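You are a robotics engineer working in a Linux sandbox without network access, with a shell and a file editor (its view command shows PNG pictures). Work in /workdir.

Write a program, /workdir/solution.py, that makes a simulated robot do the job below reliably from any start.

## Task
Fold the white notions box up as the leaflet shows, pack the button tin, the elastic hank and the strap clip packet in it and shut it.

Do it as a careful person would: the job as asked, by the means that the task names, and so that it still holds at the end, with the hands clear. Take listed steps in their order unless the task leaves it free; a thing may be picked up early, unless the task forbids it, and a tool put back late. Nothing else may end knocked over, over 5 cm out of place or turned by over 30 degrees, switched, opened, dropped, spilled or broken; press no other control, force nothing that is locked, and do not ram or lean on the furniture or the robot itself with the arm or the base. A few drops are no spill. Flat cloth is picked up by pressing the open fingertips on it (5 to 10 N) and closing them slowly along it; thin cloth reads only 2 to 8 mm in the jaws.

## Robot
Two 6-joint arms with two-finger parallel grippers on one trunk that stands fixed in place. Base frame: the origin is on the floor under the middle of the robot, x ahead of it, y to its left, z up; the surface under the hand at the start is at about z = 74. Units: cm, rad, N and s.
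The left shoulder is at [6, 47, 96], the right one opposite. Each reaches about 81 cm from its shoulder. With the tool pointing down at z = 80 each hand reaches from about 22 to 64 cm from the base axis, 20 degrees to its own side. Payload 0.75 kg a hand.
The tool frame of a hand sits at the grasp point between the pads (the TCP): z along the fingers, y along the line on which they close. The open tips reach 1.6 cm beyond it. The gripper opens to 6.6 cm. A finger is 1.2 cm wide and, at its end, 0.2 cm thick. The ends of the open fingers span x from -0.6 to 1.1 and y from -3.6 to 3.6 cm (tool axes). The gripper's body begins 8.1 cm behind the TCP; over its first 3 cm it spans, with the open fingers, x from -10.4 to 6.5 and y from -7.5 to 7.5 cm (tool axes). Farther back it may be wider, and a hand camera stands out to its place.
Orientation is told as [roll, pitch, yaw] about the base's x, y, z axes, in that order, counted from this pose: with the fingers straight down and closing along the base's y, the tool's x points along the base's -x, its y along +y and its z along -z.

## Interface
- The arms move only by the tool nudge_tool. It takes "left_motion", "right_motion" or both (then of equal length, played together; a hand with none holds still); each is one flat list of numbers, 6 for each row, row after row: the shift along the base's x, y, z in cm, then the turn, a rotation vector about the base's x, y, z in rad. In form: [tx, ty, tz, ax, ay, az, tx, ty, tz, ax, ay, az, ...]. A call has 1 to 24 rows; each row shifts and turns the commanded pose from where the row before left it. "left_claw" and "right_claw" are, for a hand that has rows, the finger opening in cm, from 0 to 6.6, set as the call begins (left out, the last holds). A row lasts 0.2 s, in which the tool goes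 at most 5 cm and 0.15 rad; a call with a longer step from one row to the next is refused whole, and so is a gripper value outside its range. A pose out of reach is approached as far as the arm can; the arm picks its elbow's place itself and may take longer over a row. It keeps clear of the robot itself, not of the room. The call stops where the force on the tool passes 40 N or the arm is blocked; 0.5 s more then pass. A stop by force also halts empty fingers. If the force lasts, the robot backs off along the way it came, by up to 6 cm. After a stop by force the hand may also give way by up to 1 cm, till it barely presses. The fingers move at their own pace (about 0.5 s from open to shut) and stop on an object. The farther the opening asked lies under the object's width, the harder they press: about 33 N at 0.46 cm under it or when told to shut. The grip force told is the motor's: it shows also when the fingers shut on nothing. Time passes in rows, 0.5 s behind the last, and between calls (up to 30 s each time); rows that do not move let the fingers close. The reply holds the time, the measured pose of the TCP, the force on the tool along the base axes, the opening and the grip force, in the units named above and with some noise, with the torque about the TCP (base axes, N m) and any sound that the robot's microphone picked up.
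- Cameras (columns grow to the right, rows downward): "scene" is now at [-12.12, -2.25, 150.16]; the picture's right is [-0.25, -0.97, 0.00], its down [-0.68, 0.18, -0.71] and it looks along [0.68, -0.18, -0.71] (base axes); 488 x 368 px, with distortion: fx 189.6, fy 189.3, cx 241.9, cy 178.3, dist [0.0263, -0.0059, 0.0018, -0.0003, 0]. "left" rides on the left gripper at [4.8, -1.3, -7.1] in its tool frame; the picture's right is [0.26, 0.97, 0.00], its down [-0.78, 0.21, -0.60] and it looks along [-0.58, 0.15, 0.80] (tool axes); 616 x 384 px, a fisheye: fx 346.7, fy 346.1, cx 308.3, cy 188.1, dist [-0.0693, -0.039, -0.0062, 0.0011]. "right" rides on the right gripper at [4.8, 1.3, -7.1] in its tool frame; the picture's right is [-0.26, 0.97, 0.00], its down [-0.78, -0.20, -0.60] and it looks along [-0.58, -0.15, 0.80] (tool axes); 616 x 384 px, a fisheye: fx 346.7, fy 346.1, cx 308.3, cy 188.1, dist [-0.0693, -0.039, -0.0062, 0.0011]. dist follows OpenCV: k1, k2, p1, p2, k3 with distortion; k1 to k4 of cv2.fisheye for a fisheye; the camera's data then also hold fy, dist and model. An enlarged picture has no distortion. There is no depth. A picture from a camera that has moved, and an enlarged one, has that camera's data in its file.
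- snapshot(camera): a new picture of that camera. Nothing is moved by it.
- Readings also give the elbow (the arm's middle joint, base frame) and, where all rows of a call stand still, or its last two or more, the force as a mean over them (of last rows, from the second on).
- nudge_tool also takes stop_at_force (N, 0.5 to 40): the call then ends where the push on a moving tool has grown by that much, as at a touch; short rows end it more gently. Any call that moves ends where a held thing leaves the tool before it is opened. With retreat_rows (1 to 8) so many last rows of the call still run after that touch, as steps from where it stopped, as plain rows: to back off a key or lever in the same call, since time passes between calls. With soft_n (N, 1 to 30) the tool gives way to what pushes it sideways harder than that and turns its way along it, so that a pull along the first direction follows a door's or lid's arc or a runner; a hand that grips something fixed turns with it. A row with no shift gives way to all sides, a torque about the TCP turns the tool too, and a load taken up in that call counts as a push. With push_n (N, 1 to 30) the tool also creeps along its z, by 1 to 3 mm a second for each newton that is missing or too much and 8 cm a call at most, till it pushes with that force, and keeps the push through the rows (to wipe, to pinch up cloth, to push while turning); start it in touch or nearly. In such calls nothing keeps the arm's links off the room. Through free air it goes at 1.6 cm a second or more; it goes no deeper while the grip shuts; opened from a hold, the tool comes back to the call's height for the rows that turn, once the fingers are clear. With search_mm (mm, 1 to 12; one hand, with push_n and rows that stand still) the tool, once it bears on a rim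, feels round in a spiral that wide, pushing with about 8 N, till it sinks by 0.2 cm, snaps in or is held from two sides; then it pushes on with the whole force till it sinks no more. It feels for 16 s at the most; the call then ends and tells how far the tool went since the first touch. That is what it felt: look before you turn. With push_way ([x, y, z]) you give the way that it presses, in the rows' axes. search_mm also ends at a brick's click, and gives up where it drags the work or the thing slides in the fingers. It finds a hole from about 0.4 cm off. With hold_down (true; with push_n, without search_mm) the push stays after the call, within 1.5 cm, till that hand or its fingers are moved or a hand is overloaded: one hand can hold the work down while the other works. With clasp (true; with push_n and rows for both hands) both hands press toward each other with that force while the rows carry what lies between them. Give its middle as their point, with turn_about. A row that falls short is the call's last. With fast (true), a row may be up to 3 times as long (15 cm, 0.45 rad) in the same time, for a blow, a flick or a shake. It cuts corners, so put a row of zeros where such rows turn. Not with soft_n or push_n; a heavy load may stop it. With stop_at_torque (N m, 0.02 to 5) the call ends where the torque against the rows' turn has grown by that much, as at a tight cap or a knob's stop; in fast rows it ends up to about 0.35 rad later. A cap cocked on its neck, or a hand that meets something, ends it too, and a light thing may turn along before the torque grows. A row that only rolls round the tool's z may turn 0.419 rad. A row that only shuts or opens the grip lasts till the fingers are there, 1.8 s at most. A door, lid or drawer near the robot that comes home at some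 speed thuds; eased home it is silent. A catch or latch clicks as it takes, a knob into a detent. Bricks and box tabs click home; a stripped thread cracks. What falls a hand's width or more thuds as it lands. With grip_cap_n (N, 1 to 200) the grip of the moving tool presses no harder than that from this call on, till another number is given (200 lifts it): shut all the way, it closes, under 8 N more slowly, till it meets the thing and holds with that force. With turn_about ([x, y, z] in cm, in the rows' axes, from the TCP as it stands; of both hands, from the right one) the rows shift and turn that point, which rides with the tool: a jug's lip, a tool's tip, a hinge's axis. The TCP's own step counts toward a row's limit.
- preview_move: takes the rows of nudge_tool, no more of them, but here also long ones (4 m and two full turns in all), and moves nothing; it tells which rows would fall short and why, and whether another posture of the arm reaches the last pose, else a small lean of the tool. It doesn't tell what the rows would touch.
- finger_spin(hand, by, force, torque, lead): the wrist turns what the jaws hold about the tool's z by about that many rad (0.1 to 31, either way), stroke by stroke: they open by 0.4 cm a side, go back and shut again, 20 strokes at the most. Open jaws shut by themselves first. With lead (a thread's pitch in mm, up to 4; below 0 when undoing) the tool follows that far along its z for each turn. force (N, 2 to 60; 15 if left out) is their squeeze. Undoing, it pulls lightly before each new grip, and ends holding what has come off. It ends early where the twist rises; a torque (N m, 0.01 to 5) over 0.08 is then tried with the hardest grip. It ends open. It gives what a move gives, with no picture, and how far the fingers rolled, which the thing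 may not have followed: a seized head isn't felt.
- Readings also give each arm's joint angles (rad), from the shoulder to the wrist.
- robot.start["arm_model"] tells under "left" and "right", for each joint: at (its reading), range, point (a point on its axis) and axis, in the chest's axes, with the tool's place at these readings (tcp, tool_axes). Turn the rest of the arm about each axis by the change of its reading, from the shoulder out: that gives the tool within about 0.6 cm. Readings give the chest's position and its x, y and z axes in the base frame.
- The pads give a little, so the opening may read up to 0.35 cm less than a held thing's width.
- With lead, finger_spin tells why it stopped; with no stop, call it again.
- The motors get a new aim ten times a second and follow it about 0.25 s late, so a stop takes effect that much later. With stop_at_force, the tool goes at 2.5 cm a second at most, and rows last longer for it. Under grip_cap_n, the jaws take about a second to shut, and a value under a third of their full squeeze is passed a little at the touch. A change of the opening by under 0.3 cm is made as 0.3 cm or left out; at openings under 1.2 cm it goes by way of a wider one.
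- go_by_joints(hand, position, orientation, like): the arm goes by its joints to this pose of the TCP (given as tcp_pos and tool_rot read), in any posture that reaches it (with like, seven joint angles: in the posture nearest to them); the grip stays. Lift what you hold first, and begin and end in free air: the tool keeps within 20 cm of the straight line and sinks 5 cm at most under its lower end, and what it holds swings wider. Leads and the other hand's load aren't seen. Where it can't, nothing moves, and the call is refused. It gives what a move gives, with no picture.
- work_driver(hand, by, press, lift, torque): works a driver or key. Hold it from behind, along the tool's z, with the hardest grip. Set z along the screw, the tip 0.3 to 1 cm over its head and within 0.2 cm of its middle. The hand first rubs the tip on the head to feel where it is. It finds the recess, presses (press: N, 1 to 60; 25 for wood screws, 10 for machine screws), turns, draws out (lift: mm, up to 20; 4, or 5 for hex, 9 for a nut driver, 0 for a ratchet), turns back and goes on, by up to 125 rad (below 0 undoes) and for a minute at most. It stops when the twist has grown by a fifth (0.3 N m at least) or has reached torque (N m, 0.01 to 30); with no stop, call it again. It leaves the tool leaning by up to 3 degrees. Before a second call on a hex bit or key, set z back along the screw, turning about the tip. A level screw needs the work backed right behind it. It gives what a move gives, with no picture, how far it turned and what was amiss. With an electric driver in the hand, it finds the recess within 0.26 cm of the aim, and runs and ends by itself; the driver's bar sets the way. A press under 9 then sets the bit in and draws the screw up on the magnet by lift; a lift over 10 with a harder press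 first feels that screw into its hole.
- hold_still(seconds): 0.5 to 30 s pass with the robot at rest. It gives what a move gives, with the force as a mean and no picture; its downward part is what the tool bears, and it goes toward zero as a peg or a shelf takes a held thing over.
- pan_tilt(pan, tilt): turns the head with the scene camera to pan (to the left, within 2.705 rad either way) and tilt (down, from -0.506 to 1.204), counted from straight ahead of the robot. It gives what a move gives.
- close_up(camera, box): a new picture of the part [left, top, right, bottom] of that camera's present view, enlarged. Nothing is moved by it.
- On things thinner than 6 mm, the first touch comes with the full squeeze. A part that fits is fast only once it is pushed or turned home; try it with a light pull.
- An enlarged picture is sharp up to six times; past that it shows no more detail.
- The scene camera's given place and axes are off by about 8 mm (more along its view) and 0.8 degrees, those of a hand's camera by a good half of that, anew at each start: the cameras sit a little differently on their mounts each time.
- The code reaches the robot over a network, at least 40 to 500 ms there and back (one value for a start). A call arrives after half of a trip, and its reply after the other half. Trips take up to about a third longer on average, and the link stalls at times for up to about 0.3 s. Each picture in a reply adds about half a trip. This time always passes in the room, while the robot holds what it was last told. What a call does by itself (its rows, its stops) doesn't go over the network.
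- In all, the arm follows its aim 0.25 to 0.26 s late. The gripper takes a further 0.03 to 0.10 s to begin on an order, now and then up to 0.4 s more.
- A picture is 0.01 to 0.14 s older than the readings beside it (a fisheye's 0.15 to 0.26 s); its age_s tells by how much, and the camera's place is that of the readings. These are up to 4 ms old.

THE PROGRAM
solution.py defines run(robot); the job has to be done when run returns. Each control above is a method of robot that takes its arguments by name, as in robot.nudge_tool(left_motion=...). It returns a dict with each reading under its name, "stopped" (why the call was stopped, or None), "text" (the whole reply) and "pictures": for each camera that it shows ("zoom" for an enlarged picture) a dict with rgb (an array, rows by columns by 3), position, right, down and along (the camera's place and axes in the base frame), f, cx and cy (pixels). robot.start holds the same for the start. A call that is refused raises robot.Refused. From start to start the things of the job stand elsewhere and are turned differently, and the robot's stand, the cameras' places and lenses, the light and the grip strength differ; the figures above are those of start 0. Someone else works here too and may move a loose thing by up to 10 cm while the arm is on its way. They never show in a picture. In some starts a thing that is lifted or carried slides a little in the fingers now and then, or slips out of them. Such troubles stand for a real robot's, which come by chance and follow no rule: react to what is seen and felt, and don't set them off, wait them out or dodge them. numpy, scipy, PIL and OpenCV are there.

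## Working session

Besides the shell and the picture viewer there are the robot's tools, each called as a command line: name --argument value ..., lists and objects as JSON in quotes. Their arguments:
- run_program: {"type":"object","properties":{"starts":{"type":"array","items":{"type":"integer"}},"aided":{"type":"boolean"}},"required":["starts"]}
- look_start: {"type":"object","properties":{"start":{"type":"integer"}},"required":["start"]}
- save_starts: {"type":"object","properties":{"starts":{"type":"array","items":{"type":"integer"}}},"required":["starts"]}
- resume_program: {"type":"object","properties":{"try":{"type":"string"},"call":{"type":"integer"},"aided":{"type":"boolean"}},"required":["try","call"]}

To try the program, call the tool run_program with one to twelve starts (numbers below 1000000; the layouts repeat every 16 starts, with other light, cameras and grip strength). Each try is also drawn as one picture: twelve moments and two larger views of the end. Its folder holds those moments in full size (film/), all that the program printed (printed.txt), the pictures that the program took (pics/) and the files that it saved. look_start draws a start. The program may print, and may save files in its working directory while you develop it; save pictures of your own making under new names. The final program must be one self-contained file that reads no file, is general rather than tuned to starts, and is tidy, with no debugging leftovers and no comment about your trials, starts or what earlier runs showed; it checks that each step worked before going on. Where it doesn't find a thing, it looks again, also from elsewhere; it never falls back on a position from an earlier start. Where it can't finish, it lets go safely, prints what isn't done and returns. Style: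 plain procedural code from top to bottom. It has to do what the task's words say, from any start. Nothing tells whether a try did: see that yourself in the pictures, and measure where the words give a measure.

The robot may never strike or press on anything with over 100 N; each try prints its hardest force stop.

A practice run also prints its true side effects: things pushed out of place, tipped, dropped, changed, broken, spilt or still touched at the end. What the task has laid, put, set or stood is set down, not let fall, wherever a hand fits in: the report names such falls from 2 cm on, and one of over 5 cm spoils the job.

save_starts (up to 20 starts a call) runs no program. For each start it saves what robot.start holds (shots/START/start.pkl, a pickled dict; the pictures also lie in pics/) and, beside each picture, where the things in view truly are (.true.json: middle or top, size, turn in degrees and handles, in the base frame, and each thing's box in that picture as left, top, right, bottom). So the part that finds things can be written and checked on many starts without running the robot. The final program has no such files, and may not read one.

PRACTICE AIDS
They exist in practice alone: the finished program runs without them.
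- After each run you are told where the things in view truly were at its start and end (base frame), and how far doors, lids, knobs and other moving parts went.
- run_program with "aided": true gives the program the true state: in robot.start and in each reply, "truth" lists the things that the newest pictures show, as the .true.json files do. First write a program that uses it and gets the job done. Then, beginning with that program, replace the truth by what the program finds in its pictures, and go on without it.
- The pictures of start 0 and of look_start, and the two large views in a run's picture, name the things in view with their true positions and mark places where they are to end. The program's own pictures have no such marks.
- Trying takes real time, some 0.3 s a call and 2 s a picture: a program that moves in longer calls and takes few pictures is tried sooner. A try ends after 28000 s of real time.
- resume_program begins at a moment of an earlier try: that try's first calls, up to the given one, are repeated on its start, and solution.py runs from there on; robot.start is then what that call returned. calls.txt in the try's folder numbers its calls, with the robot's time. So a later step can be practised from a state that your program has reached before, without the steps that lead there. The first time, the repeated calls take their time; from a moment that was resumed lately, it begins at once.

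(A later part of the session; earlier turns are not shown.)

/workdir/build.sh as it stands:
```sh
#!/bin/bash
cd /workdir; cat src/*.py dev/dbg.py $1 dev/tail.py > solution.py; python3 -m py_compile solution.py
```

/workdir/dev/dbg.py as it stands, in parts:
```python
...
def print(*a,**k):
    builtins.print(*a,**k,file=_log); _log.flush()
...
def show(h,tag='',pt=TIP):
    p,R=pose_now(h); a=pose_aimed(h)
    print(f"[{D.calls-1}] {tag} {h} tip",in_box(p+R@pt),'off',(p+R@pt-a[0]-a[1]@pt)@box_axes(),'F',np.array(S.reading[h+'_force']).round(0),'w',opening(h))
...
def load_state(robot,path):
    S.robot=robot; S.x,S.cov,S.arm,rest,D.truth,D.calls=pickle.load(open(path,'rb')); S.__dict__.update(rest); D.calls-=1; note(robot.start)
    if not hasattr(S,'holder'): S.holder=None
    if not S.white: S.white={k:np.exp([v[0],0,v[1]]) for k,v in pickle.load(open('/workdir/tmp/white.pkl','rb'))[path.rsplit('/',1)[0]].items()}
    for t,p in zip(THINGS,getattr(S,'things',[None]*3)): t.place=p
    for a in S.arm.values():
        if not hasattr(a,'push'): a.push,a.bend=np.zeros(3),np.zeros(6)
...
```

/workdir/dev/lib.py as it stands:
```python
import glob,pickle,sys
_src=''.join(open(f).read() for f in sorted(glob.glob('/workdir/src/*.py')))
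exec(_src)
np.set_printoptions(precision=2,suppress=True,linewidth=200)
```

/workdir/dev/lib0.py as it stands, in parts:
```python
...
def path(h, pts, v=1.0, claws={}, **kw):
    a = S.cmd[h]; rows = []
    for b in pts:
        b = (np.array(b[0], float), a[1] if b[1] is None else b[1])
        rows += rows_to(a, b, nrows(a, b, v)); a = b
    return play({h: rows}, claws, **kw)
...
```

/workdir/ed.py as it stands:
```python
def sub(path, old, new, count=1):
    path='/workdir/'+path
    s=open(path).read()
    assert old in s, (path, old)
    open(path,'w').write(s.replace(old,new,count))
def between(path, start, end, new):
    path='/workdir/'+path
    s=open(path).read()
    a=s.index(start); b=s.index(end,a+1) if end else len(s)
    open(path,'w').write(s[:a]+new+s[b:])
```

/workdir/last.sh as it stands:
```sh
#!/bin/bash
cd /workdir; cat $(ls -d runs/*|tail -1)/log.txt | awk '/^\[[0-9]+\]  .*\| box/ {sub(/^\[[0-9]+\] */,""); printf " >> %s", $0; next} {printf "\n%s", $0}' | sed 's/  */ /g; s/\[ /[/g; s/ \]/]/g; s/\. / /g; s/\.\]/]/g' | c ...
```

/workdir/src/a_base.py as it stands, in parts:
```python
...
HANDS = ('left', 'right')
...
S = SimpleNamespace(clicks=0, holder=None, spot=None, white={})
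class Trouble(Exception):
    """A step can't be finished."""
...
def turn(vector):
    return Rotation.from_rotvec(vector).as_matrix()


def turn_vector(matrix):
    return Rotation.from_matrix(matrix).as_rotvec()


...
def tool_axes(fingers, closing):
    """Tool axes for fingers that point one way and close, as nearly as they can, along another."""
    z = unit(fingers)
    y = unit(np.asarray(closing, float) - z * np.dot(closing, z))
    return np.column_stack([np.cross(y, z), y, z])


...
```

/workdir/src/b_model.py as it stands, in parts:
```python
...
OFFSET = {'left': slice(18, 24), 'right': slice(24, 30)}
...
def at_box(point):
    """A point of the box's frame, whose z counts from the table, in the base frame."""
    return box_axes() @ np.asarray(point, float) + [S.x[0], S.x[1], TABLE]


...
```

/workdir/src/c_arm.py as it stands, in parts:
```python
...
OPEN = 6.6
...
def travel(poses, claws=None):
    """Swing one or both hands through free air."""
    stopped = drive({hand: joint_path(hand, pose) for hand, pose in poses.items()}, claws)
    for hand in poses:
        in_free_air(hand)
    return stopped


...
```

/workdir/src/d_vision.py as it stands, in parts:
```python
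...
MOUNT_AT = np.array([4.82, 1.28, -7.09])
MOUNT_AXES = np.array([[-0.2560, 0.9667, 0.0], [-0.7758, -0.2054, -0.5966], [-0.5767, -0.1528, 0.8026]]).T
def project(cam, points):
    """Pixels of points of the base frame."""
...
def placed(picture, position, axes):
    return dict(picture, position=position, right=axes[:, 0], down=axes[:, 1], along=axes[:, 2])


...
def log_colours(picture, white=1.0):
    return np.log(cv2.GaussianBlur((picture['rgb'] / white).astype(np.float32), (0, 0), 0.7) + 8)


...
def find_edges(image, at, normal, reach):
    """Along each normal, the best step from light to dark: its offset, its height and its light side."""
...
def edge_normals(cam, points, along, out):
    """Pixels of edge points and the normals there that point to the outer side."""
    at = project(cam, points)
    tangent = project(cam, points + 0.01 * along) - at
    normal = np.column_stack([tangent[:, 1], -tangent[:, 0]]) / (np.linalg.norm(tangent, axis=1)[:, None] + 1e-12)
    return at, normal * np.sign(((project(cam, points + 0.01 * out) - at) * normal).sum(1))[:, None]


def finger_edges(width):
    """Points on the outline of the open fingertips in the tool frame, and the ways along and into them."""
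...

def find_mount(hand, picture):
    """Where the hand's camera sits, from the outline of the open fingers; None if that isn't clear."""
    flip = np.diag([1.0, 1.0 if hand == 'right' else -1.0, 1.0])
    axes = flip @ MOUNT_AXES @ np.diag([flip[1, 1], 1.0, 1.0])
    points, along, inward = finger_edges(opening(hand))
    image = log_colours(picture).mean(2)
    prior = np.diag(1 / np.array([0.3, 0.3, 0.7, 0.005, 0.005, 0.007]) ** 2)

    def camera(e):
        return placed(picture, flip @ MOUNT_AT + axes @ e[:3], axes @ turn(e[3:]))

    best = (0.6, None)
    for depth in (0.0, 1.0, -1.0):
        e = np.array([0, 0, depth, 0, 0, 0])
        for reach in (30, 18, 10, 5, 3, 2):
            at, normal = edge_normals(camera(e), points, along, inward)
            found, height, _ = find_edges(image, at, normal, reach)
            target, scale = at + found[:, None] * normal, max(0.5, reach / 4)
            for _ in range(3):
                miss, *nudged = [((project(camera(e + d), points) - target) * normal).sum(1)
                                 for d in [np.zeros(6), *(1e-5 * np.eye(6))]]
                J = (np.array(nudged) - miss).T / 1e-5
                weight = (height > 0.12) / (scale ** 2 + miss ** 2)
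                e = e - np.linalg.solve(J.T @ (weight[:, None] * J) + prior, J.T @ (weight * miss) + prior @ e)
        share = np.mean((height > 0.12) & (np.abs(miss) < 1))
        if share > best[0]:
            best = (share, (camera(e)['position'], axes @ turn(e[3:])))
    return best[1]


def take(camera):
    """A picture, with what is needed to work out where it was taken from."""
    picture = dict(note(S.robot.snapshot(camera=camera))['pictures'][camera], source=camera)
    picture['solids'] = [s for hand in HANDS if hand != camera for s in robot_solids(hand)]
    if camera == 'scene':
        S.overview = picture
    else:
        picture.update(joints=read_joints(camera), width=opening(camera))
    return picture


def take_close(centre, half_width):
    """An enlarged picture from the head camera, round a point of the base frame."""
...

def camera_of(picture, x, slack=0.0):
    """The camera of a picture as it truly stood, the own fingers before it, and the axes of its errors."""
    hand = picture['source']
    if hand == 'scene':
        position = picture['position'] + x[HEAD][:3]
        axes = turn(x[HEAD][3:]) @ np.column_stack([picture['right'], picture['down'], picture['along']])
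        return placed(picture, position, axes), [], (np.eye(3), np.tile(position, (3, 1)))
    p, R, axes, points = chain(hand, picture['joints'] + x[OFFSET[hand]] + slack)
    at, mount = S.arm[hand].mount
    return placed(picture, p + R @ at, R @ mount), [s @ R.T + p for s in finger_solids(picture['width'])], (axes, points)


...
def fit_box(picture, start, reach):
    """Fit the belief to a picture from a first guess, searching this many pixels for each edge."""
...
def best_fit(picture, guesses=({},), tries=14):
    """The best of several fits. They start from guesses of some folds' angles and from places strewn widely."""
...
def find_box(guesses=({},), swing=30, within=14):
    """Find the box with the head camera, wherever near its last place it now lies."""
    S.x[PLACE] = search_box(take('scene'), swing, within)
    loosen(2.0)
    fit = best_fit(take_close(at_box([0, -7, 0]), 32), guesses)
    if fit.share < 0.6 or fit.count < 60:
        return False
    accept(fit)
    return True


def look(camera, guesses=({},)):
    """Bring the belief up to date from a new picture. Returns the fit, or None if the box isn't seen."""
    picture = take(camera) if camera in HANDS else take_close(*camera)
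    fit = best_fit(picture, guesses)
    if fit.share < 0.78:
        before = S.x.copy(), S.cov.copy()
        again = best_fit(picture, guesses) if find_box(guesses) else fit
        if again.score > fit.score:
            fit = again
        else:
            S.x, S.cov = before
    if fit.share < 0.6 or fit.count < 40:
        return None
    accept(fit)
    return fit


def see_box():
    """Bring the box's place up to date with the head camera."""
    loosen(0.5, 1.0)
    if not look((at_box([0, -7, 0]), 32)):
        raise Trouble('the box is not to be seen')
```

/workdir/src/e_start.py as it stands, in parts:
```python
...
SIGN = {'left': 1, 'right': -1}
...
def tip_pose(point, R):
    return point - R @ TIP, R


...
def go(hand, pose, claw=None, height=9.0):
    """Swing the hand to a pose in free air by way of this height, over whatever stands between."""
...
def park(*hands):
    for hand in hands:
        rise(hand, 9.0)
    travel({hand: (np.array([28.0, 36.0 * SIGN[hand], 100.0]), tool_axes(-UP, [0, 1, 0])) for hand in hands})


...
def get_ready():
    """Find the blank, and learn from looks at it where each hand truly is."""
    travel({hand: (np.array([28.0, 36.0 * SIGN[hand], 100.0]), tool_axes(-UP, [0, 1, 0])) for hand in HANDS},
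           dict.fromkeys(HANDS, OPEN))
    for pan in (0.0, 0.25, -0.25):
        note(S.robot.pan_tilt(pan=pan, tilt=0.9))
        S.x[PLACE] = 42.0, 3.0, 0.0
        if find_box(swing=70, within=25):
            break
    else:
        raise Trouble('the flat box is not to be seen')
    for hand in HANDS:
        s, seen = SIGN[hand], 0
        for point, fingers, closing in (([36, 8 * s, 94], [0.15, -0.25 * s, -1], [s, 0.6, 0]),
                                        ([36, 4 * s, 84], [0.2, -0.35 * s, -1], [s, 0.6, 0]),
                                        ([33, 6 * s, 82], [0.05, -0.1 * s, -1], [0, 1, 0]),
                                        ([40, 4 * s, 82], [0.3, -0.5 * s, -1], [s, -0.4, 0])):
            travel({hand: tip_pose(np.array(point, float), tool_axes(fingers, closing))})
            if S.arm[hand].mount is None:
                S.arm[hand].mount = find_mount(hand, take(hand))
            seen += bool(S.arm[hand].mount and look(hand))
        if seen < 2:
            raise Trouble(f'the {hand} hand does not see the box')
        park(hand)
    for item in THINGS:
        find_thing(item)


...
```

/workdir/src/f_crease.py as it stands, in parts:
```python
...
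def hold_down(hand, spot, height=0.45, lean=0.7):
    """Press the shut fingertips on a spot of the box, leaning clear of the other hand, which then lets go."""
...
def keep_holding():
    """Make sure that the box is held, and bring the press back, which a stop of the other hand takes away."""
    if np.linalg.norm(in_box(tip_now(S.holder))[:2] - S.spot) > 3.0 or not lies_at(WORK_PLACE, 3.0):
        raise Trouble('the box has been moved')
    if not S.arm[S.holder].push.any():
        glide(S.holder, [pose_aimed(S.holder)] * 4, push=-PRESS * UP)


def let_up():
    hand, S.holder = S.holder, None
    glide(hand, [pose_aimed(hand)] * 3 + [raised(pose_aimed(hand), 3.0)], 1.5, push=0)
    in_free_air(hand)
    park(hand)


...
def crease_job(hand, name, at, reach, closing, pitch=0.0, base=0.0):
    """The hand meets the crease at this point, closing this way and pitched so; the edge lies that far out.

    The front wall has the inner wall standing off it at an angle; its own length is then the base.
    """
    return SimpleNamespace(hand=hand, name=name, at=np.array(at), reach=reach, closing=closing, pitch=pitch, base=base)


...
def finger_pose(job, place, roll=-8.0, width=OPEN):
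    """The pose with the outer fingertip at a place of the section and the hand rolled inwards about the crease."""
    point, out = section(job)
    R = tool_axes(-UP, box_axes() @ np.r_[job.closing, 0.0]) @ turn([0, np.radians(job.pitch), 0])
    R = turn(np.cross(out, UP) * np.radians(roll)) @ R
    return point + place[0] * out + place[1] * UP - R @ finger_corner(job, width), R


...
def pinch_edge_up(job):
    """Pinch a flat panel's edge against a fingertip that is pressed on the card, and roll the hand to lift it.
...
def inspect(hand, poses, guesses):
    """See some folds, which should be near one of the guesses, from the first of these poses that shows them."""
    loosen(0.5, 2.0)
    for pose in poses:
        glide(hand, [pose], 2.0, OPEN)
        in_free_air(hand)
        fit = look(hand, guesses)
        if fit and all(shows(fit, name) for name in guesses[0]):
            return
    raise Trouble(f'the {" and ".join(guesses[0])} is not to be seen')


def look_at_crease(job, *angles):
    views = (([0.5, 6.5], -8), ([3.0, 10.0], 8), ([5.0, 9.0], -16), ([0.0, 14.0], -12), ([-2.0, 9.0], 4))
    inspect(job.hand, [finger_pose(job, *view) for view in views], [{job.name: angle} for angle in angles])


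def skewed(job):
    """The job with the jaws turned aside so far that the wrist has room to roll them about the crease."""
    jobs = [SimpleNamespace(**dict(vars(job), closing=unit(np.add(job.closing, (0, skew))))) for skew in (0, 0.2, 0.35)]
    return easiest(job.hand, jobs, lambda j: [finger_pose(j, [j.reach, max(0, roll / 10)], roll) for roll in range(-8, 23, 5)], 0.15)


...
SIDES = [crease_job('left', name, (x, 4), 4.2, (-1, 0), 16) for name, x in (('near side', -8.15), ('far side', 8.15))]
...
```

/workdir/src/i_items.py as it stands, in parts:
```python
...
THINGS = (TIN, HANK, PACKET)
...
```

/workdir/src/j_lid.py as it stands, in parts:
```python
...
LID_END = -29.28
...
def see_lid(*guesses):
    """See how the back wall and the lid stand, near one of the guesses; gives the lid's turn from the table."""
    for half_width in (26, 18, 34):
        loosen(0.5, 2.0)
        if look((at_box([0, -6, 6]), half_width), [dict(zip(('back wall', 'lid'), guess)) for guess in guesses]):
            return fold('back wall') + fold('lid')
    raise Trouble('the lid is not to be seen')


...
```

resume_program --try "087_start24" --call 39 --aided true

```text
start 24: the program ran to its end; ended at 122 s after 40 calls; force stops 0; side effects: notions box is still touched; picture: runs/088_start24/film.png
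truly, at the start (base frame, cm): white notions box middle [42.9, -2.4, 74.1], turned 178.0 degrees; button tin middle [33.9, 27.8, 75.0], turned -95.0 degrees; white notions box inside top [42.9, -2.5, 74.3], turned 178.0 degrees; elastic hank middle [48.0, 32.0, 74.9], turned -64.0 degrees; strap clip packet middle [39.6, -43.8, 75.0], turned -92.0 degrees; white notions box right back ear middle [32.2, -12.7, 74.1], turned to 0.0 degrees (shut 90.0, open 0.0); white notions box right side middle [32.6, -2.0, 74.1], turned to 0.0 degrees (shut 90.0, open 0.0); white notions box back wall middle [42.4, -13.2, 74.1], turned to -0.0 degrees (shut 90.0, open 0.0); white notions box right lid wing middle [32.7, -23.4, 74.1], turned to 0.0 degrees (shut 90.0, open 0.0); white notions box lid middle [42.0, -23.5, 74.1], turned to 0.0 degrees (shut 90.0, open 0.0); white notions box right front ear middle [33.0, 9.1, 74.1], turned to -0.0 degrees (shut 90.0, open 0.0); white notions box inner wall middle [43.5, 13.4, 74.1], turned to 0.0 degrees (shut 90.0, open 0.0); white notions box wall top middle [43.4, 10.9, 74.1], turned to -0.0 degrees (shut 90.0, open 0.0); white notions box left back ear middle [52.7, -13.5, 74.1], turned to 0.0 degrees (shut 90.0, open 0.0); white notions box front wall middle [43.3, 8.5, 74.1], turned to -0.0 degrees (shut 90.0, open 0.0); white notions box left side middle [53.2, -2.8, 74.1], turned to 0.0 degrees (shut 90.0, open 0.0)
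truly, at the end (base frame, cm): white notions box middle [38.6, 2.8, 74.1], turned -179.0 degrees; button tin middle [33.9, 27.8, 75.0], turned -95.0 degrees; white notions box inside top [38.6, 2.6, 74.3], turned -179.0 degrees; elastic hank middle [48.0, 32.0, 74.9], turned -64.0 degrees; strap clip packet middle [39.6, -43.8, 75.0], turned -92.0 degrees; white notions box back wall middle [38.9, -8.0, 74.1], turned to 0.1 degrees (shut 90.0, open 0.0); white notions box left side middle [48.9, 3.1, 74.2], turned to 0.1 degrees (shut 90.0, open 0.0); white notions box left front ear middle [48.6, 14.1, 74.2], turned to 0.0 degrees (shut 90.0, open 0.0); white notions box right side middle [28.3, 2.6, 74.1], turned to 0.1 degrees (shut 90.0, open 0.0); white notions box right back ear middle [28.6, -8.2, 74.2], turned to 0.1 degrees (shut 90.0, open 0.0); white notions box front wall middle [38.4, 13.6, 74.2], turned to 0.1 degrees (shut 90.0, open 0.0); white notions box lid middle [39.1, -18.3, 74.2], turned to -0.1 degrees (shut 90.0, open 0.0); white notions box wall top middle [38.3, 16.1, 74.2], turned to 0.6 degrees (shut 90.0, open 0.0); white notions box inner wall middle [38.2, 18.6, 74.2], turned to -0.0 degrees (shut 90.0, open 0.0); white notions box left lid wing middle [48.5, -18.4, 74.2], turned to 0.2 degrees (shut 90.0, open 0.0); white notions box right lid wing middle [29.8, -18.8, 74.2], turned to 0.2 degrees (shut 90.0, open 0.0)
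truly, parts that move: white notions box right back ear turns from 90 (shut) to 0 (open) degrees: 0 at the start, 0 to 0.1 on the way, 0.1 at the end; white notions box right side turns from 90 (shut) to 0 (open) degrees: 0 at the start, 0 to 0.1 on the way, 0.1 at the end; white notions box back wall turns from 90 (shut) to 0 (open) degrees: -0 at the start, -0.2 to 0.1 on the way, 0.1 at the end; white notions box right lid wing turns from 90 (shut) to 0 (open) degrees: 0 at the start, 0 to 0.2 on the way, 0.2 at the end; white notions box lid turns from 90 (shut) to 0 (open) degrees: 0 at the start, -0.1 to 0.1 on the way, -0.1 at the end; white notions box right front ear turns from 90 (shut) to 0 (open) degrees: -0 at the start, -0 to -0 on the way, 0 at the end; white notions box inner wall turns from 90 (shut) to 0 (open) degrees: 0 at the start, 0 to 0 on the way, -0 at the end; white notions box wall top turns from 90 (shut) to 0 (open) degrees: -0 at the start, -0 to 0.6 on the way, 0.6 at the end
```

```bash
cd /workdir; ./last.sh 170
```

```text
[43] holder right tip [-0.08 -4.06 0.17] off [-0.08 -0.06 -0.28] F [7 7 18] w 0.0
## near side [-1 0]
[47] fit left share 0.99 n 162 sur 1.3 place [38.42 2.97] 0.6 >> true | box [38.7, 2.9] 1 
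[48] above tip [4.84 1.13] in (-1.70,1.83) w 6.58 g 0.1 F [-0 -1 3] H [6 6 18]
[48] left tip [-9.73 3.54 1.62] off [0 -0 0] F [-0 -1 3] w 6.58
[1.03 0.54 1.9 0.15 0.41 2.5] [0.51 -0.53 -0.01 -1.47 0.54 -0.91]
[49] h0.7 tip [4.8 0.83] in (-1.75,1.51) w 6.58 g 0.1 F [-4 6 4] H [5 6 20]
[50] h0.5 tip [4.77 0.62] in (-1.78,1.30) w 6.58 g 0.1 F [-4 6 4] H [5 7 19]
[51] h0.3 tip [4.74 0.53] in (-1.83,1.24) w 6.61 g 0.3 F [-3 4 8] H [5 6 18]
[52] h0.15 tip [4.75 0.53] in (-1.83,1.24) w 6.61 g 0.5 F [-3 5 11] H [5 6 19]
[53] h0.0 tip [4.75 0.53] in (-1.83,1.24) w 6.61 g 0.1 F [-4 8 16] H [5 6 18]
[54] f2 tip [4.74 0.52] in (-1.83,1.25) w 6.61 g 0.2 F [0 1 18] H [4 6 18]
[55] f5 tip [4.74 0.52] in (-1.80,1.24) w 6.58 g 0.1 F [1 -0 19] H [4 5 18]
[56] t0.5 tip [4.72 0.51] in (-1.85,1.26) w 6.61 g 0.3 F [-13 15 24] H [4 6 19]
[57] t1 tip [4.7 0.52] in (-1.86,1.27) w 6.61 g 0.3 F [-17 17 25] H [5 6 18]
## far side [-1 0]
[64] fit left share 0.99 n 191 sur 1.1 place [38.12 3.08] 0.4 >> true | box [38.7, 2.8] 1 
[68] above tip [4.61 0.92] in (-1.93,1.64) w 6.58 g 0.1 F [2 -2 -6] H [3 4 20]
[68] left tip [9.5 3.51 1.42] off [0 0 -0] F [2 -2 -6] w 6.58
[0.65 0.98 1.01 0.35 1.08 2.12] [0.58 -0.5 0.28 -1.66 0.51 -0.71]
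[69] h0.7 tip [4.79 0.85] in (-1.76,1.54) w 6.58 g 0.1 F [-5 4 2] H [3 4 20]
[70] h0.5 tip [4.83 0.55] in (-1.71,1.22) w 6.58 g 0.0 F [-9 7 3] H [2 5 19]
[71] h0.3 tip [4.81 0.5] in (-1.73,1.17) w 6.58 g 0.0 F [-13 10 5] H [4 5 19]
[72] h0.15 tip [4.82 0.49] in (-1.70,1.16) w 6.55 g 0.0 F [-14 11 8] H [4 4 18]
[73] h0.0 tip [5.04 0.49] in (-1.47,1.12) w 6.55 g 0.0 F [-2 2 8] H [3 4 20]
[74] f2 tip [5.04 0.48] in (-1.48,1.11) w 6.55 g 0.0 F [-8 6 10] H [2 5 19]
[75] f5 tip [5.04 0.48] in (-1.49,1.07) w 6.55 g 0.1 F [-9 6 12] H [3 4 19]
[76] t0.5 tip [4.92 0.51] in (-1.67,1.10) w 6.61 g 0.2 F [16 -8 1] H [2 3 21]
[77] t1 tip [4.57 0.5] in (-2.01,1.12) w 6.61 g 0.7 F [18 -9 1] H [2 3 21]
```

```bash
cd /workdir; cat > dev/mounts.py <<'EOF'
import sys; sys.path.insert(0,'/workdir/dev')
from lib import *
for f in sorted(glob.glob('/workdir/runs/087_*/slide_box_29.pkl'),key=lambda s:int(s.split('start')[1].split('/')[0])):
    x,cov,arm,rest,tr,c=pickle.load(open(f,'rb'))
    s=f.split('/')[-2]
    for h in HANDS:
        flip=np.diag([1.0,1.0 if h=='right' else -1.0,1.0]); axes=flip@MOUNT_AXES@np.diag([flip[1,1],1,1])
        at,M=arm[h].mount
        s+=f' {h[0]} {(at-flip@MOUNT_AT)@axes} {np.degrees(turn_vector(axes.T@M))} off {np.degrees(x[OFFSET[h]]).round(1)}'
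    print(s, {k:v.round(2) for k,v in rest['white'].items()} if 0 else '')
EOF
python3 dev/mounts.py; ls runs/087_start24/pics | head -12; cat runs/087_start24/pics/*_left.json | head -c 900
```

```text
087_start5 l [ 0.48 -0.17  0.68] [-0.21  0.29 -0.21] off [ 1.4  0.1  0.4 -2.8 -0.5 -0.8] r [0.18 0.37 0.68] [-0.24 -0.33  0.62] off [-0.9 -0.1  0.3  2.4  1.5 -1.1] 
087_start13 l [-0.22  0.28  0.49] [-0.36  0.3   0.51] off [-0.8 -0.2  0.6  2.1  0.6  1.2] r [-0.03 -0.03 -0.36] [ 0.12 -0.14  0.31] off [-0.4 -0.   0.4  1.   0.9  0.5] 
087_start15 l [-0.27  0.12 -0.18] [-0.11  0.17  0.31] off [-0.2 -0.2  0.8  0.3 -0.2 -2.9] r [ 0.49  0.2  -1.05] [ 0.19 -0.34  0.35] off [ 0.4 -0.1  0.4  0.6 -0.7 -1.9] 
087_start16 l [-0.14  0.49  0.71] [-0.26 -0.01 -0.16] off [-0.2 -0.3  0.4 -0.7  1.  -3.4] r [ 0.09 -0.49  0.88] [ 0.21 -0.27 -0.13] off [ 0.  -0.3  0.6  2.8 -2.4 -0.9] 
087_start17 l [-0.36 -0.14  0.82] [-0.04  0.22  0.01] off [ 1.7  0.2  0.4 -2.9 -0.3 -0.4] r [ 0.2  -0.4  -0.85] [ 0.18 -0.13  0.05] off [ 1.1 -0.1  0.3 -2.5  1.5 -1.3] 
087_start19 l [-0.28 -0.05  0.4 ] [ 0.13  0.31 -0.13] off [-0.4 -0.3  0.7  0.2 -0.1 -1.4] r [ 0.06 -0.12 -0.48] [ 0.01 -0.37 -0.  ] off [ 0.4 -0.3  0.3  1.1 -1.7 -2.7] 
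087_start20 l [0.01 0.06 0.15] [ 0.05  0.12 -0.48] off [ 0.4  0.1  0.3 -1.8  3.  -3.2] r [0.18 0.23 0.26] [-0.11 -0.03 -0.37] off [ 0.5 -0.  -0.   0.2  1.4 -3.4] 
087_start22 l [-0.1   0.11  0.38] [-0.35  0.24 -0.1 ] off [-0.2  0.   0.4  0.2  1.8  1.3] r [-0.17 -0.11 -0.27] [-0.27 -0.11 -0.09] off [-0.2  0.1  0.5  1.3  0.5  3.6] 
087_start24 l [-0.41  0.06  1.24] [-0.2  -0.35  0.22] off [ 0.5 -0.4  0.1 -1.5  0.5 -1. ] r [ 0.51  0.22 -0.25] [-0.15 -0.17  0.25] off [ 0.1 -0.1  0.2  1.2 -1.5 -3.1] 
087_start25 l [-0.29 -0.21  0.69] [-0.12 -0.6   0.66] off [ 1.5 -0.8  0.5  0.3 -2.3  0.9] r [-0.17  0.07  0.6 ] [ 0.08 -0.12  0.15] off [-1.3  0.1  0.5  0.4  1.7  0.5] 
087_start26 l [-0.02 -0.01 -0.42] [ 0.01 -0.11 -0.7 ] off [ 2.7  0.4  0.3 -6.7 -2.9  0.1] r [-0.14  0.58  0.13] [-0.55 -0.05  0.62] off [-0.5  0.   0.   1.9 -0.7  3.3] 
087_start30 l [-0.37 -0.41  0.21] [ 0.12  0.27 -0.36] off [-0.5  0.   0.6  0.8 -0.4 -1.4] r [0.35 0.14 0.29] [-0.36  0.06  0.38] off [ 1.3 -0.1  0.4 -2.1 -1.5  2.2] 
000_left.json
000_left.png
000_right.json
000_right.png
000_scene.json
000_scene.png
003_scene.json
003_scene.png
004_zoom.json
004_zoom.png
006_left.json
006_left.png
{"position": [26.83, 14.43, 110.76], "right": [-0.2514, 0.9678, 0.014], "down": [0.7823, 0.1946, 0.5917], "along": [0.5699, 0.1597, -0.8061], "f": 346.7, "cx": 308.3, "cy": 188.1, "fy": 346.1, "dist": [-0.0693, -0.039, -0.0062, 0.0011], "model": "fisheye", "age_s": 0.196}{"position": [31.37, 13.32, 101.05], "right": [0.7026, 0.707, -0.0805], "down": [0.4749, -0.3816, 0.793], "along": [0.5299, -0.5954, -0.6039], "f": 346.7, "cx": 308.3, "cy": 188.1, "fy": 346.1, "dist": [-0.0693, -0.039, -0.0062, 0.0011], "model": "fisheye", "age_s": 0.228}{"position": [31.38, 13.32, 101.06], "right": [0.7026, 0.707, -0.0806], "down": [0.4748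, -0.3814, 0.7932], "along": [0.5301, -0.5955, -0.6037], "f": 346.7, "cx": 308.3, "cy": 188.1, "fy": 346.1, "dist": [-0.0693, -0.039, -0.0062, 0.0011], "model": "fisheye", "age_s": 0.22}{"position": [31.64, 10.35, 90.29], "right": [0.6763, 0.725, -0.1302], "down": [0.
```

```bash
cd /workdir; cat > dev/mountov.py <<'EOF'
import sys; sys.path.insert(0,'/workdir/dev')
from lib import *
import json
ims=[]
for run,f,h in (('087_start24','fit_047','left'),):
    pic,x,arm,names,tf,B=pickle.load(open(f'/workdir/runs/{run}/{f}.pkl','rb'))
    at,M=arm[h].mount
    cam=placed(pic,at,M)
    pts,_,_=finger_edges(pic['width'])
    im=cv2.resize(pic['rgb'][:,:,::-1],None,fx=2,fy=2,interpolation=cv2.INTER_CUBIC)
    for u in project(cam,pts): cv2.circle(im,tuple(np.round(u*2+0.5).astype(int)),1,(0,0,255),-1)
    S.arm=arm; S.x,S.cov=x
    fit=fit_box(pic,S.x,30); print(fit.share,fit.surprise,np.degrees(fit.slack), pic['width'])
    for u in fit.at: cv2.circle(im,tuple(np.round(u*2+0.5).astype(int)),1,(255,0,0),-1)
    S.reading={h+'_grip_width':pic['width']}
    m=find_mount(h,pic); print(at,m[0])
    ims.append(im)
cv2.imwrite('/workdir/tmp/m.png',np.vstack(ims))
EOF
python3 dev/mountov.py
```

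```text
0.9938650306748467 1.4975688542141465 [-0.02 -0.1  -0.15 -0.01  0.09  0.02] 6.58
[ 3.95 -1.47 -6.13] [ 4.11 -1.82 -6.75]
```

View /workdir/tmp/m.png

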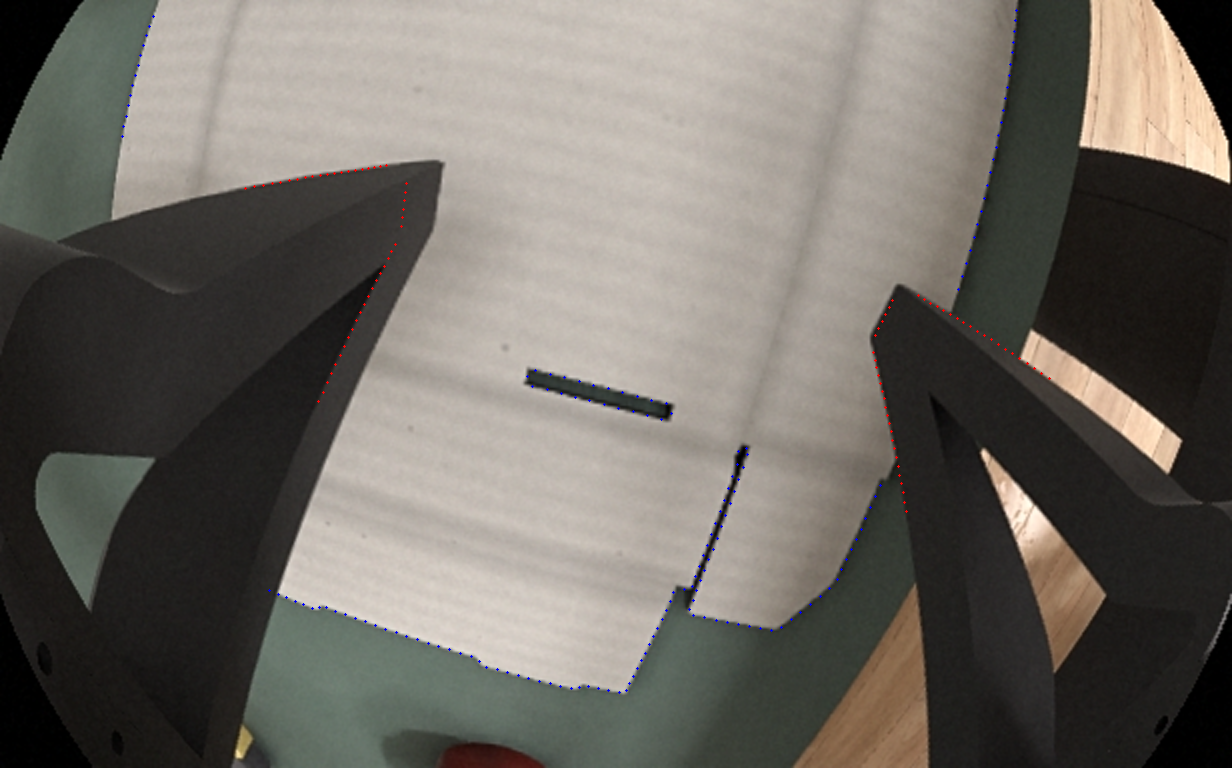

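```bash
cd /workdir; cat > dev/mount2.py <<'EOF'
import sys; sys.path.insert(0,'/workdir/dev')
from lib import *
def find_mount2(hand, pictures):
    flip = np.diag([1.0, 1.0 if hand == 'right' else -1.0, 1.0])
    axes = flip @ MOUNT_AXES @ np.diag([flip[1, 1], 1.0, 1.0])
    points, along, inward = finger_edges(np.mean([picture['width'] for picture in pictures]))
    image = np.max([log_colours(picture).mean(2) for picture in pictures], axis=0)
    lit = np.percentile(image, 90) - 0.5
    prior = np.diag(1 / np.array([0.3, 0.3, 0.7, 0.005, 0.005, 0.007]) ** 2)

    def camera(e):
        return placed(pictures[0], flip @ MOUNT_AT + axes @ e[:3], axes @ turn(e[3:]))

    best = (0.6, None, None)
    allr=[]
    for depth in (0.0, 1.0, -1.0):
        e = np.array([0, 0, depth, 0, 0, 0])
        for reach in (40, 30, 18, 10, 5, 3, 2):
            at, normal = edge_normals(camera(e), points, along, inward)
            found, height, _ = find_edges(np.maximum(image, lit) if reach > 5 else image, at, normal, reach)
            target, scale = at + found[:, None] * normal, max(0.5, reach / 4)
            for _ in range(3):
                miss, *nudged = [((project(camera(e + d), points) - target) * normal).sum(1)
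                                 for d in [np.zeros(6), *(1e-5 * np.eye(6))]]
                J = (np.array(nudged) - miss).T / 1e-5
                weight = (height > 0.15) / (scale ** 2 + miss ** 2)
                e = e - np.linalg.solve(J.T @ (weight[:, None] * J) + prior, J.T @ (weight * miss) + prior @ e)
        share = np.mean((height > 0.3) & (np.abs(miss) < 1)); allr.append(share)
        if share > best[0]:
            best = (share, (camera(e)['position'], axes @ turn(e[3:])), e)
    return best,np.array(allr),image,np.sqrt(np.mean(miss**2))
ims=[]
for d in sorted(glob.glob('/workdir/runs/087_*')+glob.glob('/workdir/runs/076_*')):
    P={h:[] for h in HANDS}
    for f in sorted(glob.glob(d+'/fit_0[012]?.pkl')):
        pic,x,arm,*_=pickle.load(open(f,'rb'))
        if pic['source'] in HANDS and len(P[pic['source']])<4: P[pic['source']].append(pic)
    s=d.split('/')[-1]
    for h in HANDS:
        (share,m,e),allr,image,rms=find_mount2(h,P[h])
        old=arm[h].mount
        tip=np.array([[.3,3.3,1.6],[.3,-3.3,1.6]])
        diff=((tip-old[0])@old[1]-(tip-m[0])@m[1])
        s+=f' | {h[0]} {allr} rms {rms:.2f} e {e[:3]} d {np.abs(diff).max():.2f}'
        if d.endswith(('24','16')): ims.append((np.exp(image)-8).clip(0,255).astype(np.uint8))
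    print(s)
cv2.imwrite('/workdir/tmp/m.png',np.vstack([np.hstack(ims[:2]),np.hstack(ims[2:4])]))
EOF
python3 dev/mount2.py
```

```text
076_start11 | l [1. 1. 1.] rms 0.21 e [-0.16 -0.27  0.72] d 0.01 | r [1. 1. 1.] rms 0.23 e [-0.31 -0.3   1.41] d 0.01
076_start12 | l [1. 1. 1.] rms 0.17 e [-0.16  0.46 -0.36] d 0.00 | r [1. 1. 1.] rms 0.21 e [ 0.52  0.41 -0.28] d 0.01
076_start13 | l [1. 1. 1.] rms 0.19 e [-0.23  0.26  0.49] d 0.01 | r [0.99 0.99 0.99] rms 0.21 e [-0.05 -0.04 -0.35] d 0.02
076_start14 | l [1. 1. 1.] rms 0.19 e [-0.29  0.12 -0.24] d 0.02 | r [1. 1. 1.] rms 0.17 e [-0.13  0.57 -0.91] d 0.01
076_start2 | l [1. 1. 1.] rms 0.24 e [-0.15  0.29 -0.33] d 0.01 | r [1. 1. 1.] rms 0.16 e [-0.18  0.33 -0.72] d 0.02
076_start3 | l [1. 1. 1.] rms 0.21 e [0.19 0.11 0.28] d 0.01 | r [1. 1. 1.] rms 0.16 e [ 0.18  0.32 -0.03] d 0.01
076_start4 | l [1. 1. 1.] rms 0.23 e [0.14 0.22 0.65] d 0.03 | r [1. 1. 1.] rms 0.23 e [ 0.44 -0.12 -0.01] d 0.02
076_start5 | l [1. 1. 1.] rms 0.14 e [ 0.49 -0.15  0.68] d 0.01 | r [1. 1. 1.] rms 0.19 e [0.15 0.35 0.69] d 0.03
076_start6 | l [1. 1. 1.] rms 0.18 e [-0.02  0.21 -0.16] d 0.00 | r [1. 1. 1.] rms 0.21 e [-0.25  0.35 -0.67] d 0.02
076_start7 | l [1. 1. 1.] rms 0.16 e [ 0.3  -0.03  0.31] d 0.02 | r [1. 1. 1.] rms 0.20 e [ 0.2  -0.03  0.94] d 0.01
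076_start8 | l [1. 1. 1.] rms 0.17 e [ 0.17 -0.07  0.31] d 0.00 | r [1. 1. 1.] rms 0.17 e [ 0.22  0.12 -0.6 ] d 0.02
076_start9 | l [1. 1. 1.] rms 0.19 e [-0.07  0.07  0.59] d 0.02 | r [1. 1. 1.] rms 0.17 e [-0.15  0.14  0.04] d 0.02
087_start13 | l [1. 1. 1.] rms 0.20 e [-0.24  0.26  0.49] d 0.01 | r [1. 1. 1.] rms 0.17 e [-0.05 -0.04 -0.35] d 0.02
087_start15 | l [1. 1. 1.] rms 0.16 e [-0.27  0.1  -0.17] d 0.01 | r [0.99 0.99 0.99] rms 0.24 e [ 0.44  0.16 -1.03] d 0.03
087_start16 | l [1. 1. 1.] rms 0.25 e [-0.14  0.5   0.68] d 0.03 | r [1. 1. 1.] rms 0.19 e [ 0.06 -0.5   0.88] d 0.01
087_start17 | l [1. 1. 1.] rms 0.19 e [-0.33 -0.14  0.82] d 0.01 | r [1. 1. 1.] rms 0.24 e [ 0.15 -0.39 -0.87] d 0.03
087_start19 | l [1. 1. 1.] rms 0.20 e [-0.26 -0.05  0.41] d 0.01 | r [1. 1. 1.] rms 0.21 e [ 0.01 -0.11 -0.47] d 0.02
087_start20 | l [1. 1. 1.] rms 0.18 e [-0.    0.05  0.17] d 0.03 | r [1. 1. 1.] rms 0.20 e [0.18 0.21 0.26] d 0.00
087_start22 | l [1. 1. 1.] rms 0.23 e [-0.08  0.13  0.37] d 0.01 | r [1. 1. 1.] rms 0.18 e [-0.19 -0.09 -0.25] d 0.02
087_start24 | l [1. 1. 1.] rms 0.17 e [-0.72  0.22  0.59] d 0.67 | r [1. 1. 1.] rms 0.19 e [ 0.47  0.19 -0.24] d 0.03
087_start25 | l [1. 1. 1.] rms 0.29 e [-0.6  -0.06  0.08] d 0.64 | r [1. 1. 1.] rms 0.15 e [-0.19  0.04  0.6 ] d 0.02
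087_start26 | l [1. 1. 1.] rms 0.17 e [-0.01  0.   -0.42] d 0.01 | r [1. 1. 1.] rms 0.16 e [-0.14  0.57  0.14] d 0.01
087_start30 | l [1. 1. 1.] rms 0.19 e [-0.35 -0.39  0.21] d 0.01 | r [1. 1. 1.] rms 0.18 e [0.36 0.15 0.3 ] d 0.01
087_start5 | l [1. 1. 1.] rms 0.14 e [ 0.49 -0.15  0.68] d 0.01 | r [1. 1. 1.] rms 0.19 e [0.15 0.35 0.69] d 0.03
```

View /workdir/tmp/m.png

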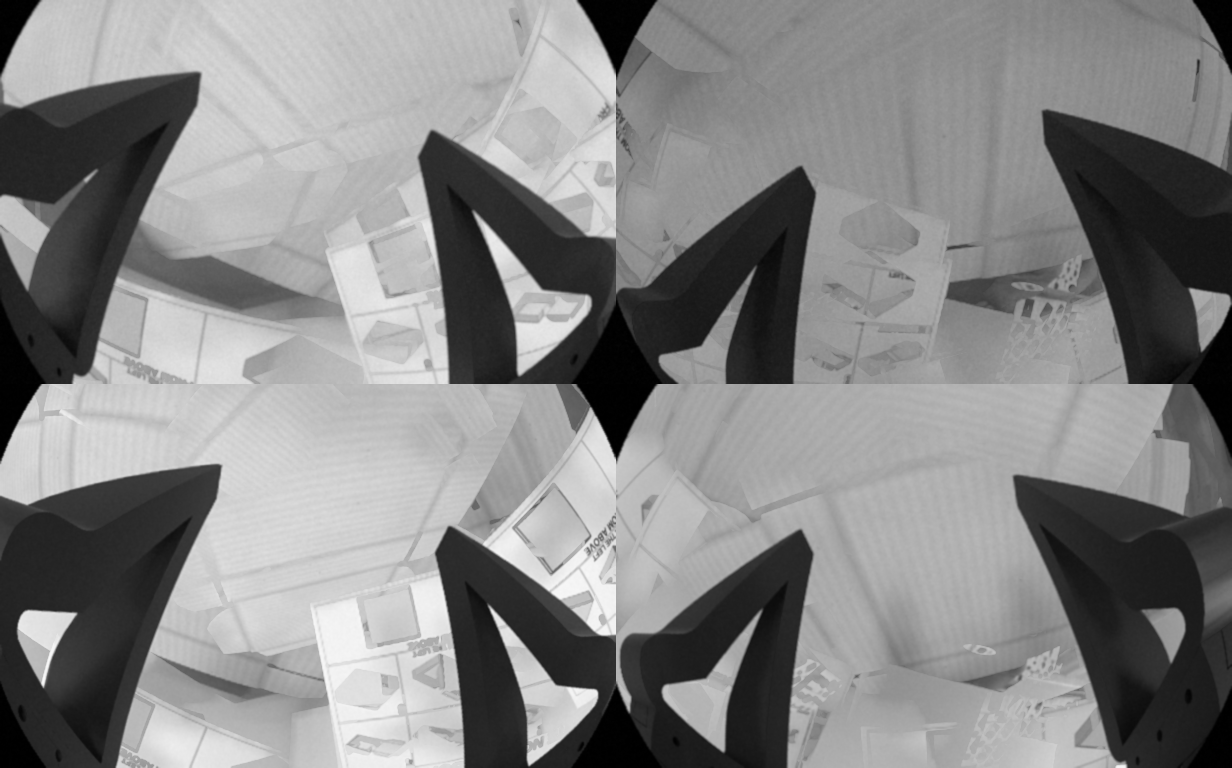

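```bash
cd /workdir; cat > tmp/edit.py <<'EOF'
from ed import *
between('src/d_vision.py',"def find_mount(","def take(camera)",'''def find_mount(hand, pictures):
    """Where the hand's camera sits, from the outline of the open fingers before the lightest that was seen behind them."""
    flip = np.diag([1.0, 1.0 if hand == 'right' else -1.0, 1.0])
    axes = flip @ MOUNT_AXES @ np.diag([flip[1, 1], 1.0, 1.0])
    points, along, inward = finger_edges(np.mean([picture['width'] for picture in pictures]))
    image = np.max([log_colours(picture).mean(2) for picture in pictures], axis=0)
    silhouette = np.maximum(image, np.percentile(image, 90) - 0.5)
    prior = np.diag(1 / np.array([0.3, 0.3, 0.7, 0.005, 0.005, 0.007]) ** 2)

    def camera(e):
        return placed(pictures[0], flip @ MOUNT_AT + axes @ e[:3], axes @ turn(e[3:]))

    e = np.zeros(6)
    for reach in (40, 40, 30, 18, 10, 5, 3, 2):
        at, normal = edge_normals(camera(e), points, along, inward)
        found, height, _ = find_edges(silhouette if reach > 5 else image, at, normal, reach)
        target, scale = at + found[:, None] * normal, max(0.5, reach / 4)
        for _ in range(3):
            miss, *nudged = [((project(camera(e + d), points) - target) * normal).sum(1)
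                             for d in [np.zeros(6), *(1e-5 * np.eye(6))]]
            J = (np.array(nudged) - miss).T / 1e-5
            weight = (height > 0.15) / (scale ** 2 + miss ** 2)
            e = e - np.linalg.solve(J.T @ (weight[:, None] * J) + prior, J.T @ (weight * miss) + prior @ e)
    if np.mean((height > 0.3) & (np.abs(miss) < 1)) < 0.75:
        raise Trouble(f'the {hand} camera does not show the fingers')
    return camera(e)['position'], axes @ turn(e[3:])


''')
between('src/d_vision.py',"def look(camera","    fit = best_fit(picture, guesses)\n    if fit.share < 0.78",'''def study(picture, guesses=({},)):
    """Bring the belief up to date from a picture. Returns the fit, or None if the box isn't seen."""
''')
sub('src/d_vision.py',"    if not look((at_box([0, -7, 0]), 32)):\n        raise","    if not study(take_box()):\n        raise")
sub('src/d_vision.py',"best_fit(take_close(at_box([0, -7, 0]), 32), guesses)","best_fit(take_box(), guesses)")
sub('src/d_vision.py',"def camera_of(",'''def take_box():
    return take_close(at_box([0, -7, 0]), 32)


def camera_of(''')
between('src/e_start.py',"    for hand in HANDS:\n        s, seen","    for item in THINGS:",'''    for hand in HANDS:
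        s, pictures = SIGN[hand], []
        for point, fingers, closing in (([36, 8 * s, 94], [0.15, -0.25 * s, -1], [s, 0.6, 0]),
                                        ([36, 4 * s, 84], [0.2, -0.35 * s, -1], [s, 0.6, 0]),
                                        ([33, 6 * s, 82], [0.05, -0.1 * s, -1], [0, 1, 0]),
                                        ([40, 4 * s, 82], [0.3, -0.5 * s, -1], [s, -0.4, 0])):
            travel({hand: tip_pose(np.array(point, float), tool_axes(fingers, closing))})
            pictures.append(take(hand))
        park(hand)
        S.arm[hand].mount = find_mount(hand, pictures)
        if sum(study(picture) is not None for picture in pictures) < 2:
            raise Trouble(f'the {hand} hand does not see the box')
''')
sub('src/e_start.py',"look((at_box([0, -7, 0]), 32))","study(take_box())",2)
sub('src/f_crease.py',"fit = look(hand, guesses)","fit = study(take(hand), guesses)")
sub('src/j_lid.py',"look((at_box([0, -6, 6]), half_width), [","study(take_close(at_box([0, -6, 6]), half_width), [")
EOF
PYTHONPATH=. python3 tmp/edit.py; grep -n "look(" src/*.py
cat > dev/e206.py <<'EOF'
JOBS=[(('right',(0,-4)),SIDES[0]),(('right',(0,-4)),SIDES[1])]+[(('left',(0,-14),0.45,0.85),crease_job('right',*a)) for a in (('near wing', (-7.7, -23), 3.45, (1, 0)),('far wing', (7.7, -23), 3.45, (1, 0)),('flap', (0, LID_END), 3.32, (0, 1)))]
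def tests(which):
    for hold,job in [JOBS[k] for k in which]:
        if S.holder and S.holder!=hold[0]: park(hold[0]); let_up()
        hold_down(*hold); show(hold[0],'holder')
        job=skewed(job); print('##',job.name,job.closing)
        go(job.hand, finger_pose(job, [0.5, 6.5]), OPEN)
        look_at_crease(job, 0)
        keep_holding()
        pinch_edge_up(job)
        look_at_crease(job, 12, 0, 25)
def run(robot):
    load_state(robot,'/workdir/runs/087_start16/fold_sides_39.pkl')
    tests([0,1,2,3])
EOF
./build.sh dev/e206.py
```

```text
(no output)
```

resume_program --try "087_start16" --call 39 --aided true

```text
start 16: the program ran to its end; ended at 157 s after 70 calls; force stops 0; side effects: notions box lid is still touched; picture: runs/089_start16/film.png
truly, at the start (base frame, cm): white notions box middle [39.9, 5.2, 74.1], turned 168.0 degrees; button tin middle [29.4, 29.4, 75.0], turned -63.0 degrees; white notions box inside top [39.8, 5.1, 74.3], turned 168.0 degrees; elastic hank middle [39.1, 30.6, 74.9], turned -125.0 degrees; strap clip packet middle [38.7, -38.5, 75.0], turned -89.0 degrees; white notions box inner wall middle [43.2, 20.6, 74.1], turned to 0.0 degrees (shut 90.0, open 0.0); white notions box wall top middle [42.7, 18.2, 74.1], turned to -0.0 degrees (shut 90.0, open 0.0); white notions box right front ear middle [32.1, 18.2, 74.1], turned to -0.0 degrees (shut 90.0, open 0.0); white notions box front wall middle [42.2, 15.8, 74.1], turned to -0.0 degrees (shut 90.0, open 0.0); white notions box left front ear middle [52.3, 13.8, 74.1], turned to -0.0 degrees (shut 90.0, open 0.0); white notions box lid middle [35.4, -15.4, 74.1], turned to 0.0 degrees (shut 90.0, open 0.0); white notions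 box back wall middle [37.5, -5.4, 74.1], turned to -0.0 degrees (shut 90.0, open 0.0); white notions box right lid wing middle [26.2, -13.7, 74.1], turned to 0.0 degrees (shut 90.0, open 0.0); white notions box right back ear middle [27.5, -3.1, 74.1], turned to 0.0 degrees (shut 90.0, open 0.0); white notions box right side middle [29.8, 7.4, 74.1], turned to 0.0 degrees (shut 90.0, open 0.0); white notions box left lid wing middle [44.4, -17.7, 74.1], turned to 0.0 degrees (shut 90.0, open 0.0)
truly, at the end (base frame, cm): white notions box middle [38.0, 3.2, 74.2], turned 176.0 degrees; button tin middle [29.4, 29.4, 75.0], turned -63.0 degrees; white notions box inside top [38.0, 3.0, 74.3], turned 176.0 degrees; elastic hank middle [39.1, 30.6, 74.9], turned -125.0 degrees; strap clip packet middle [38.7, -38.5, 75.0], turned -89.0 degrees; white notions box back wall middle [37.3, -7.7, 74.2], turned to -0.3 degrees (shut 90.0, open 0.0); white notions box lid middle [36.6, -17.9, 74.1], turned to 0.2 degrees (shut 90.0, open 0.0); white notions box left lid wing middle [45.9, -18.8, 74.5], turned to 12.7 degrees (shut 90.0, open 0.0); white notions box right back ear middle [27.0, -6.9, 74.4], turned to 0.1 degrees (shut 90.0, open 0.0); white notions box left back ear middle [47.6, -8.2, 74.2], turned to 0.7 degrees (shut 90.0, open 0.0); white notions box right lid wing middle [27.3, -17.6, 74.3], turned to 4.9 degrees (shut 90.0, open 0.0); white notions box lid flap middle [36.0, -27.8, 74.2], turned to 0.3 degrees (shut 90.0, open 0.0); white notions box right side middle [27.7, 3.8, 74.4], turned to 7.2 degrees (shut 90.0, open 0.0); white notions box left side middle [48.3, 2.5, 74.2], turned to 0.7 degrees (shut 90.0, open 0.0); white notions box front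 wall middle [38.7, 14.0, 74.2], turned to 0.2 degrees (shut 90.0, open 0.0); white notions box right front ear middle [28.4, 14.8, 74.4], turned to 0.0 degrees (shut 90.0, open 0.0)
truly, parts that move: white notions box inner wall turns from 90 (shut) to 0 (open) degrees: 0 at the start, 0 to 0 on the way, -0 at the end; white notions box wall top turns from 90 (shut) to 0 (open) degrees: -0 at the start, -0 to 0.4 on the way, 0.4 at the end; white notions box right front ear turns from 90 (shut) to 0 (open) degrees: -0 at the start, -0 to 0.1 on the way, 0 at the end; white notions box front wall turns from 90 (shut) to 0 (open) degrees: -0 at the start, -0.1 to 0.2 on the way, 0.2 at the end; white notions box left front ear turns from 90 (shut) to 0 (open) degrees: -0 at the start, -0 to 0.1 on the way, 0.1 at the end; white notions box lid turns from 90 (shut) to 0 (open) degrees: 0 at the start, -0.2 to 0.5 on the way, 0.2 at the end; white notions box back wall turns from 90 (shut) to 0 (open) degrees: -0 at the start, -0.5 to 0.3 on the way, -0.3 at the end; white notions box right lid wing turns from 90 (shut) to 0 (open) degrees: 0 at the start, 0 to 4.9 on the way, 4.9 at the end
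```

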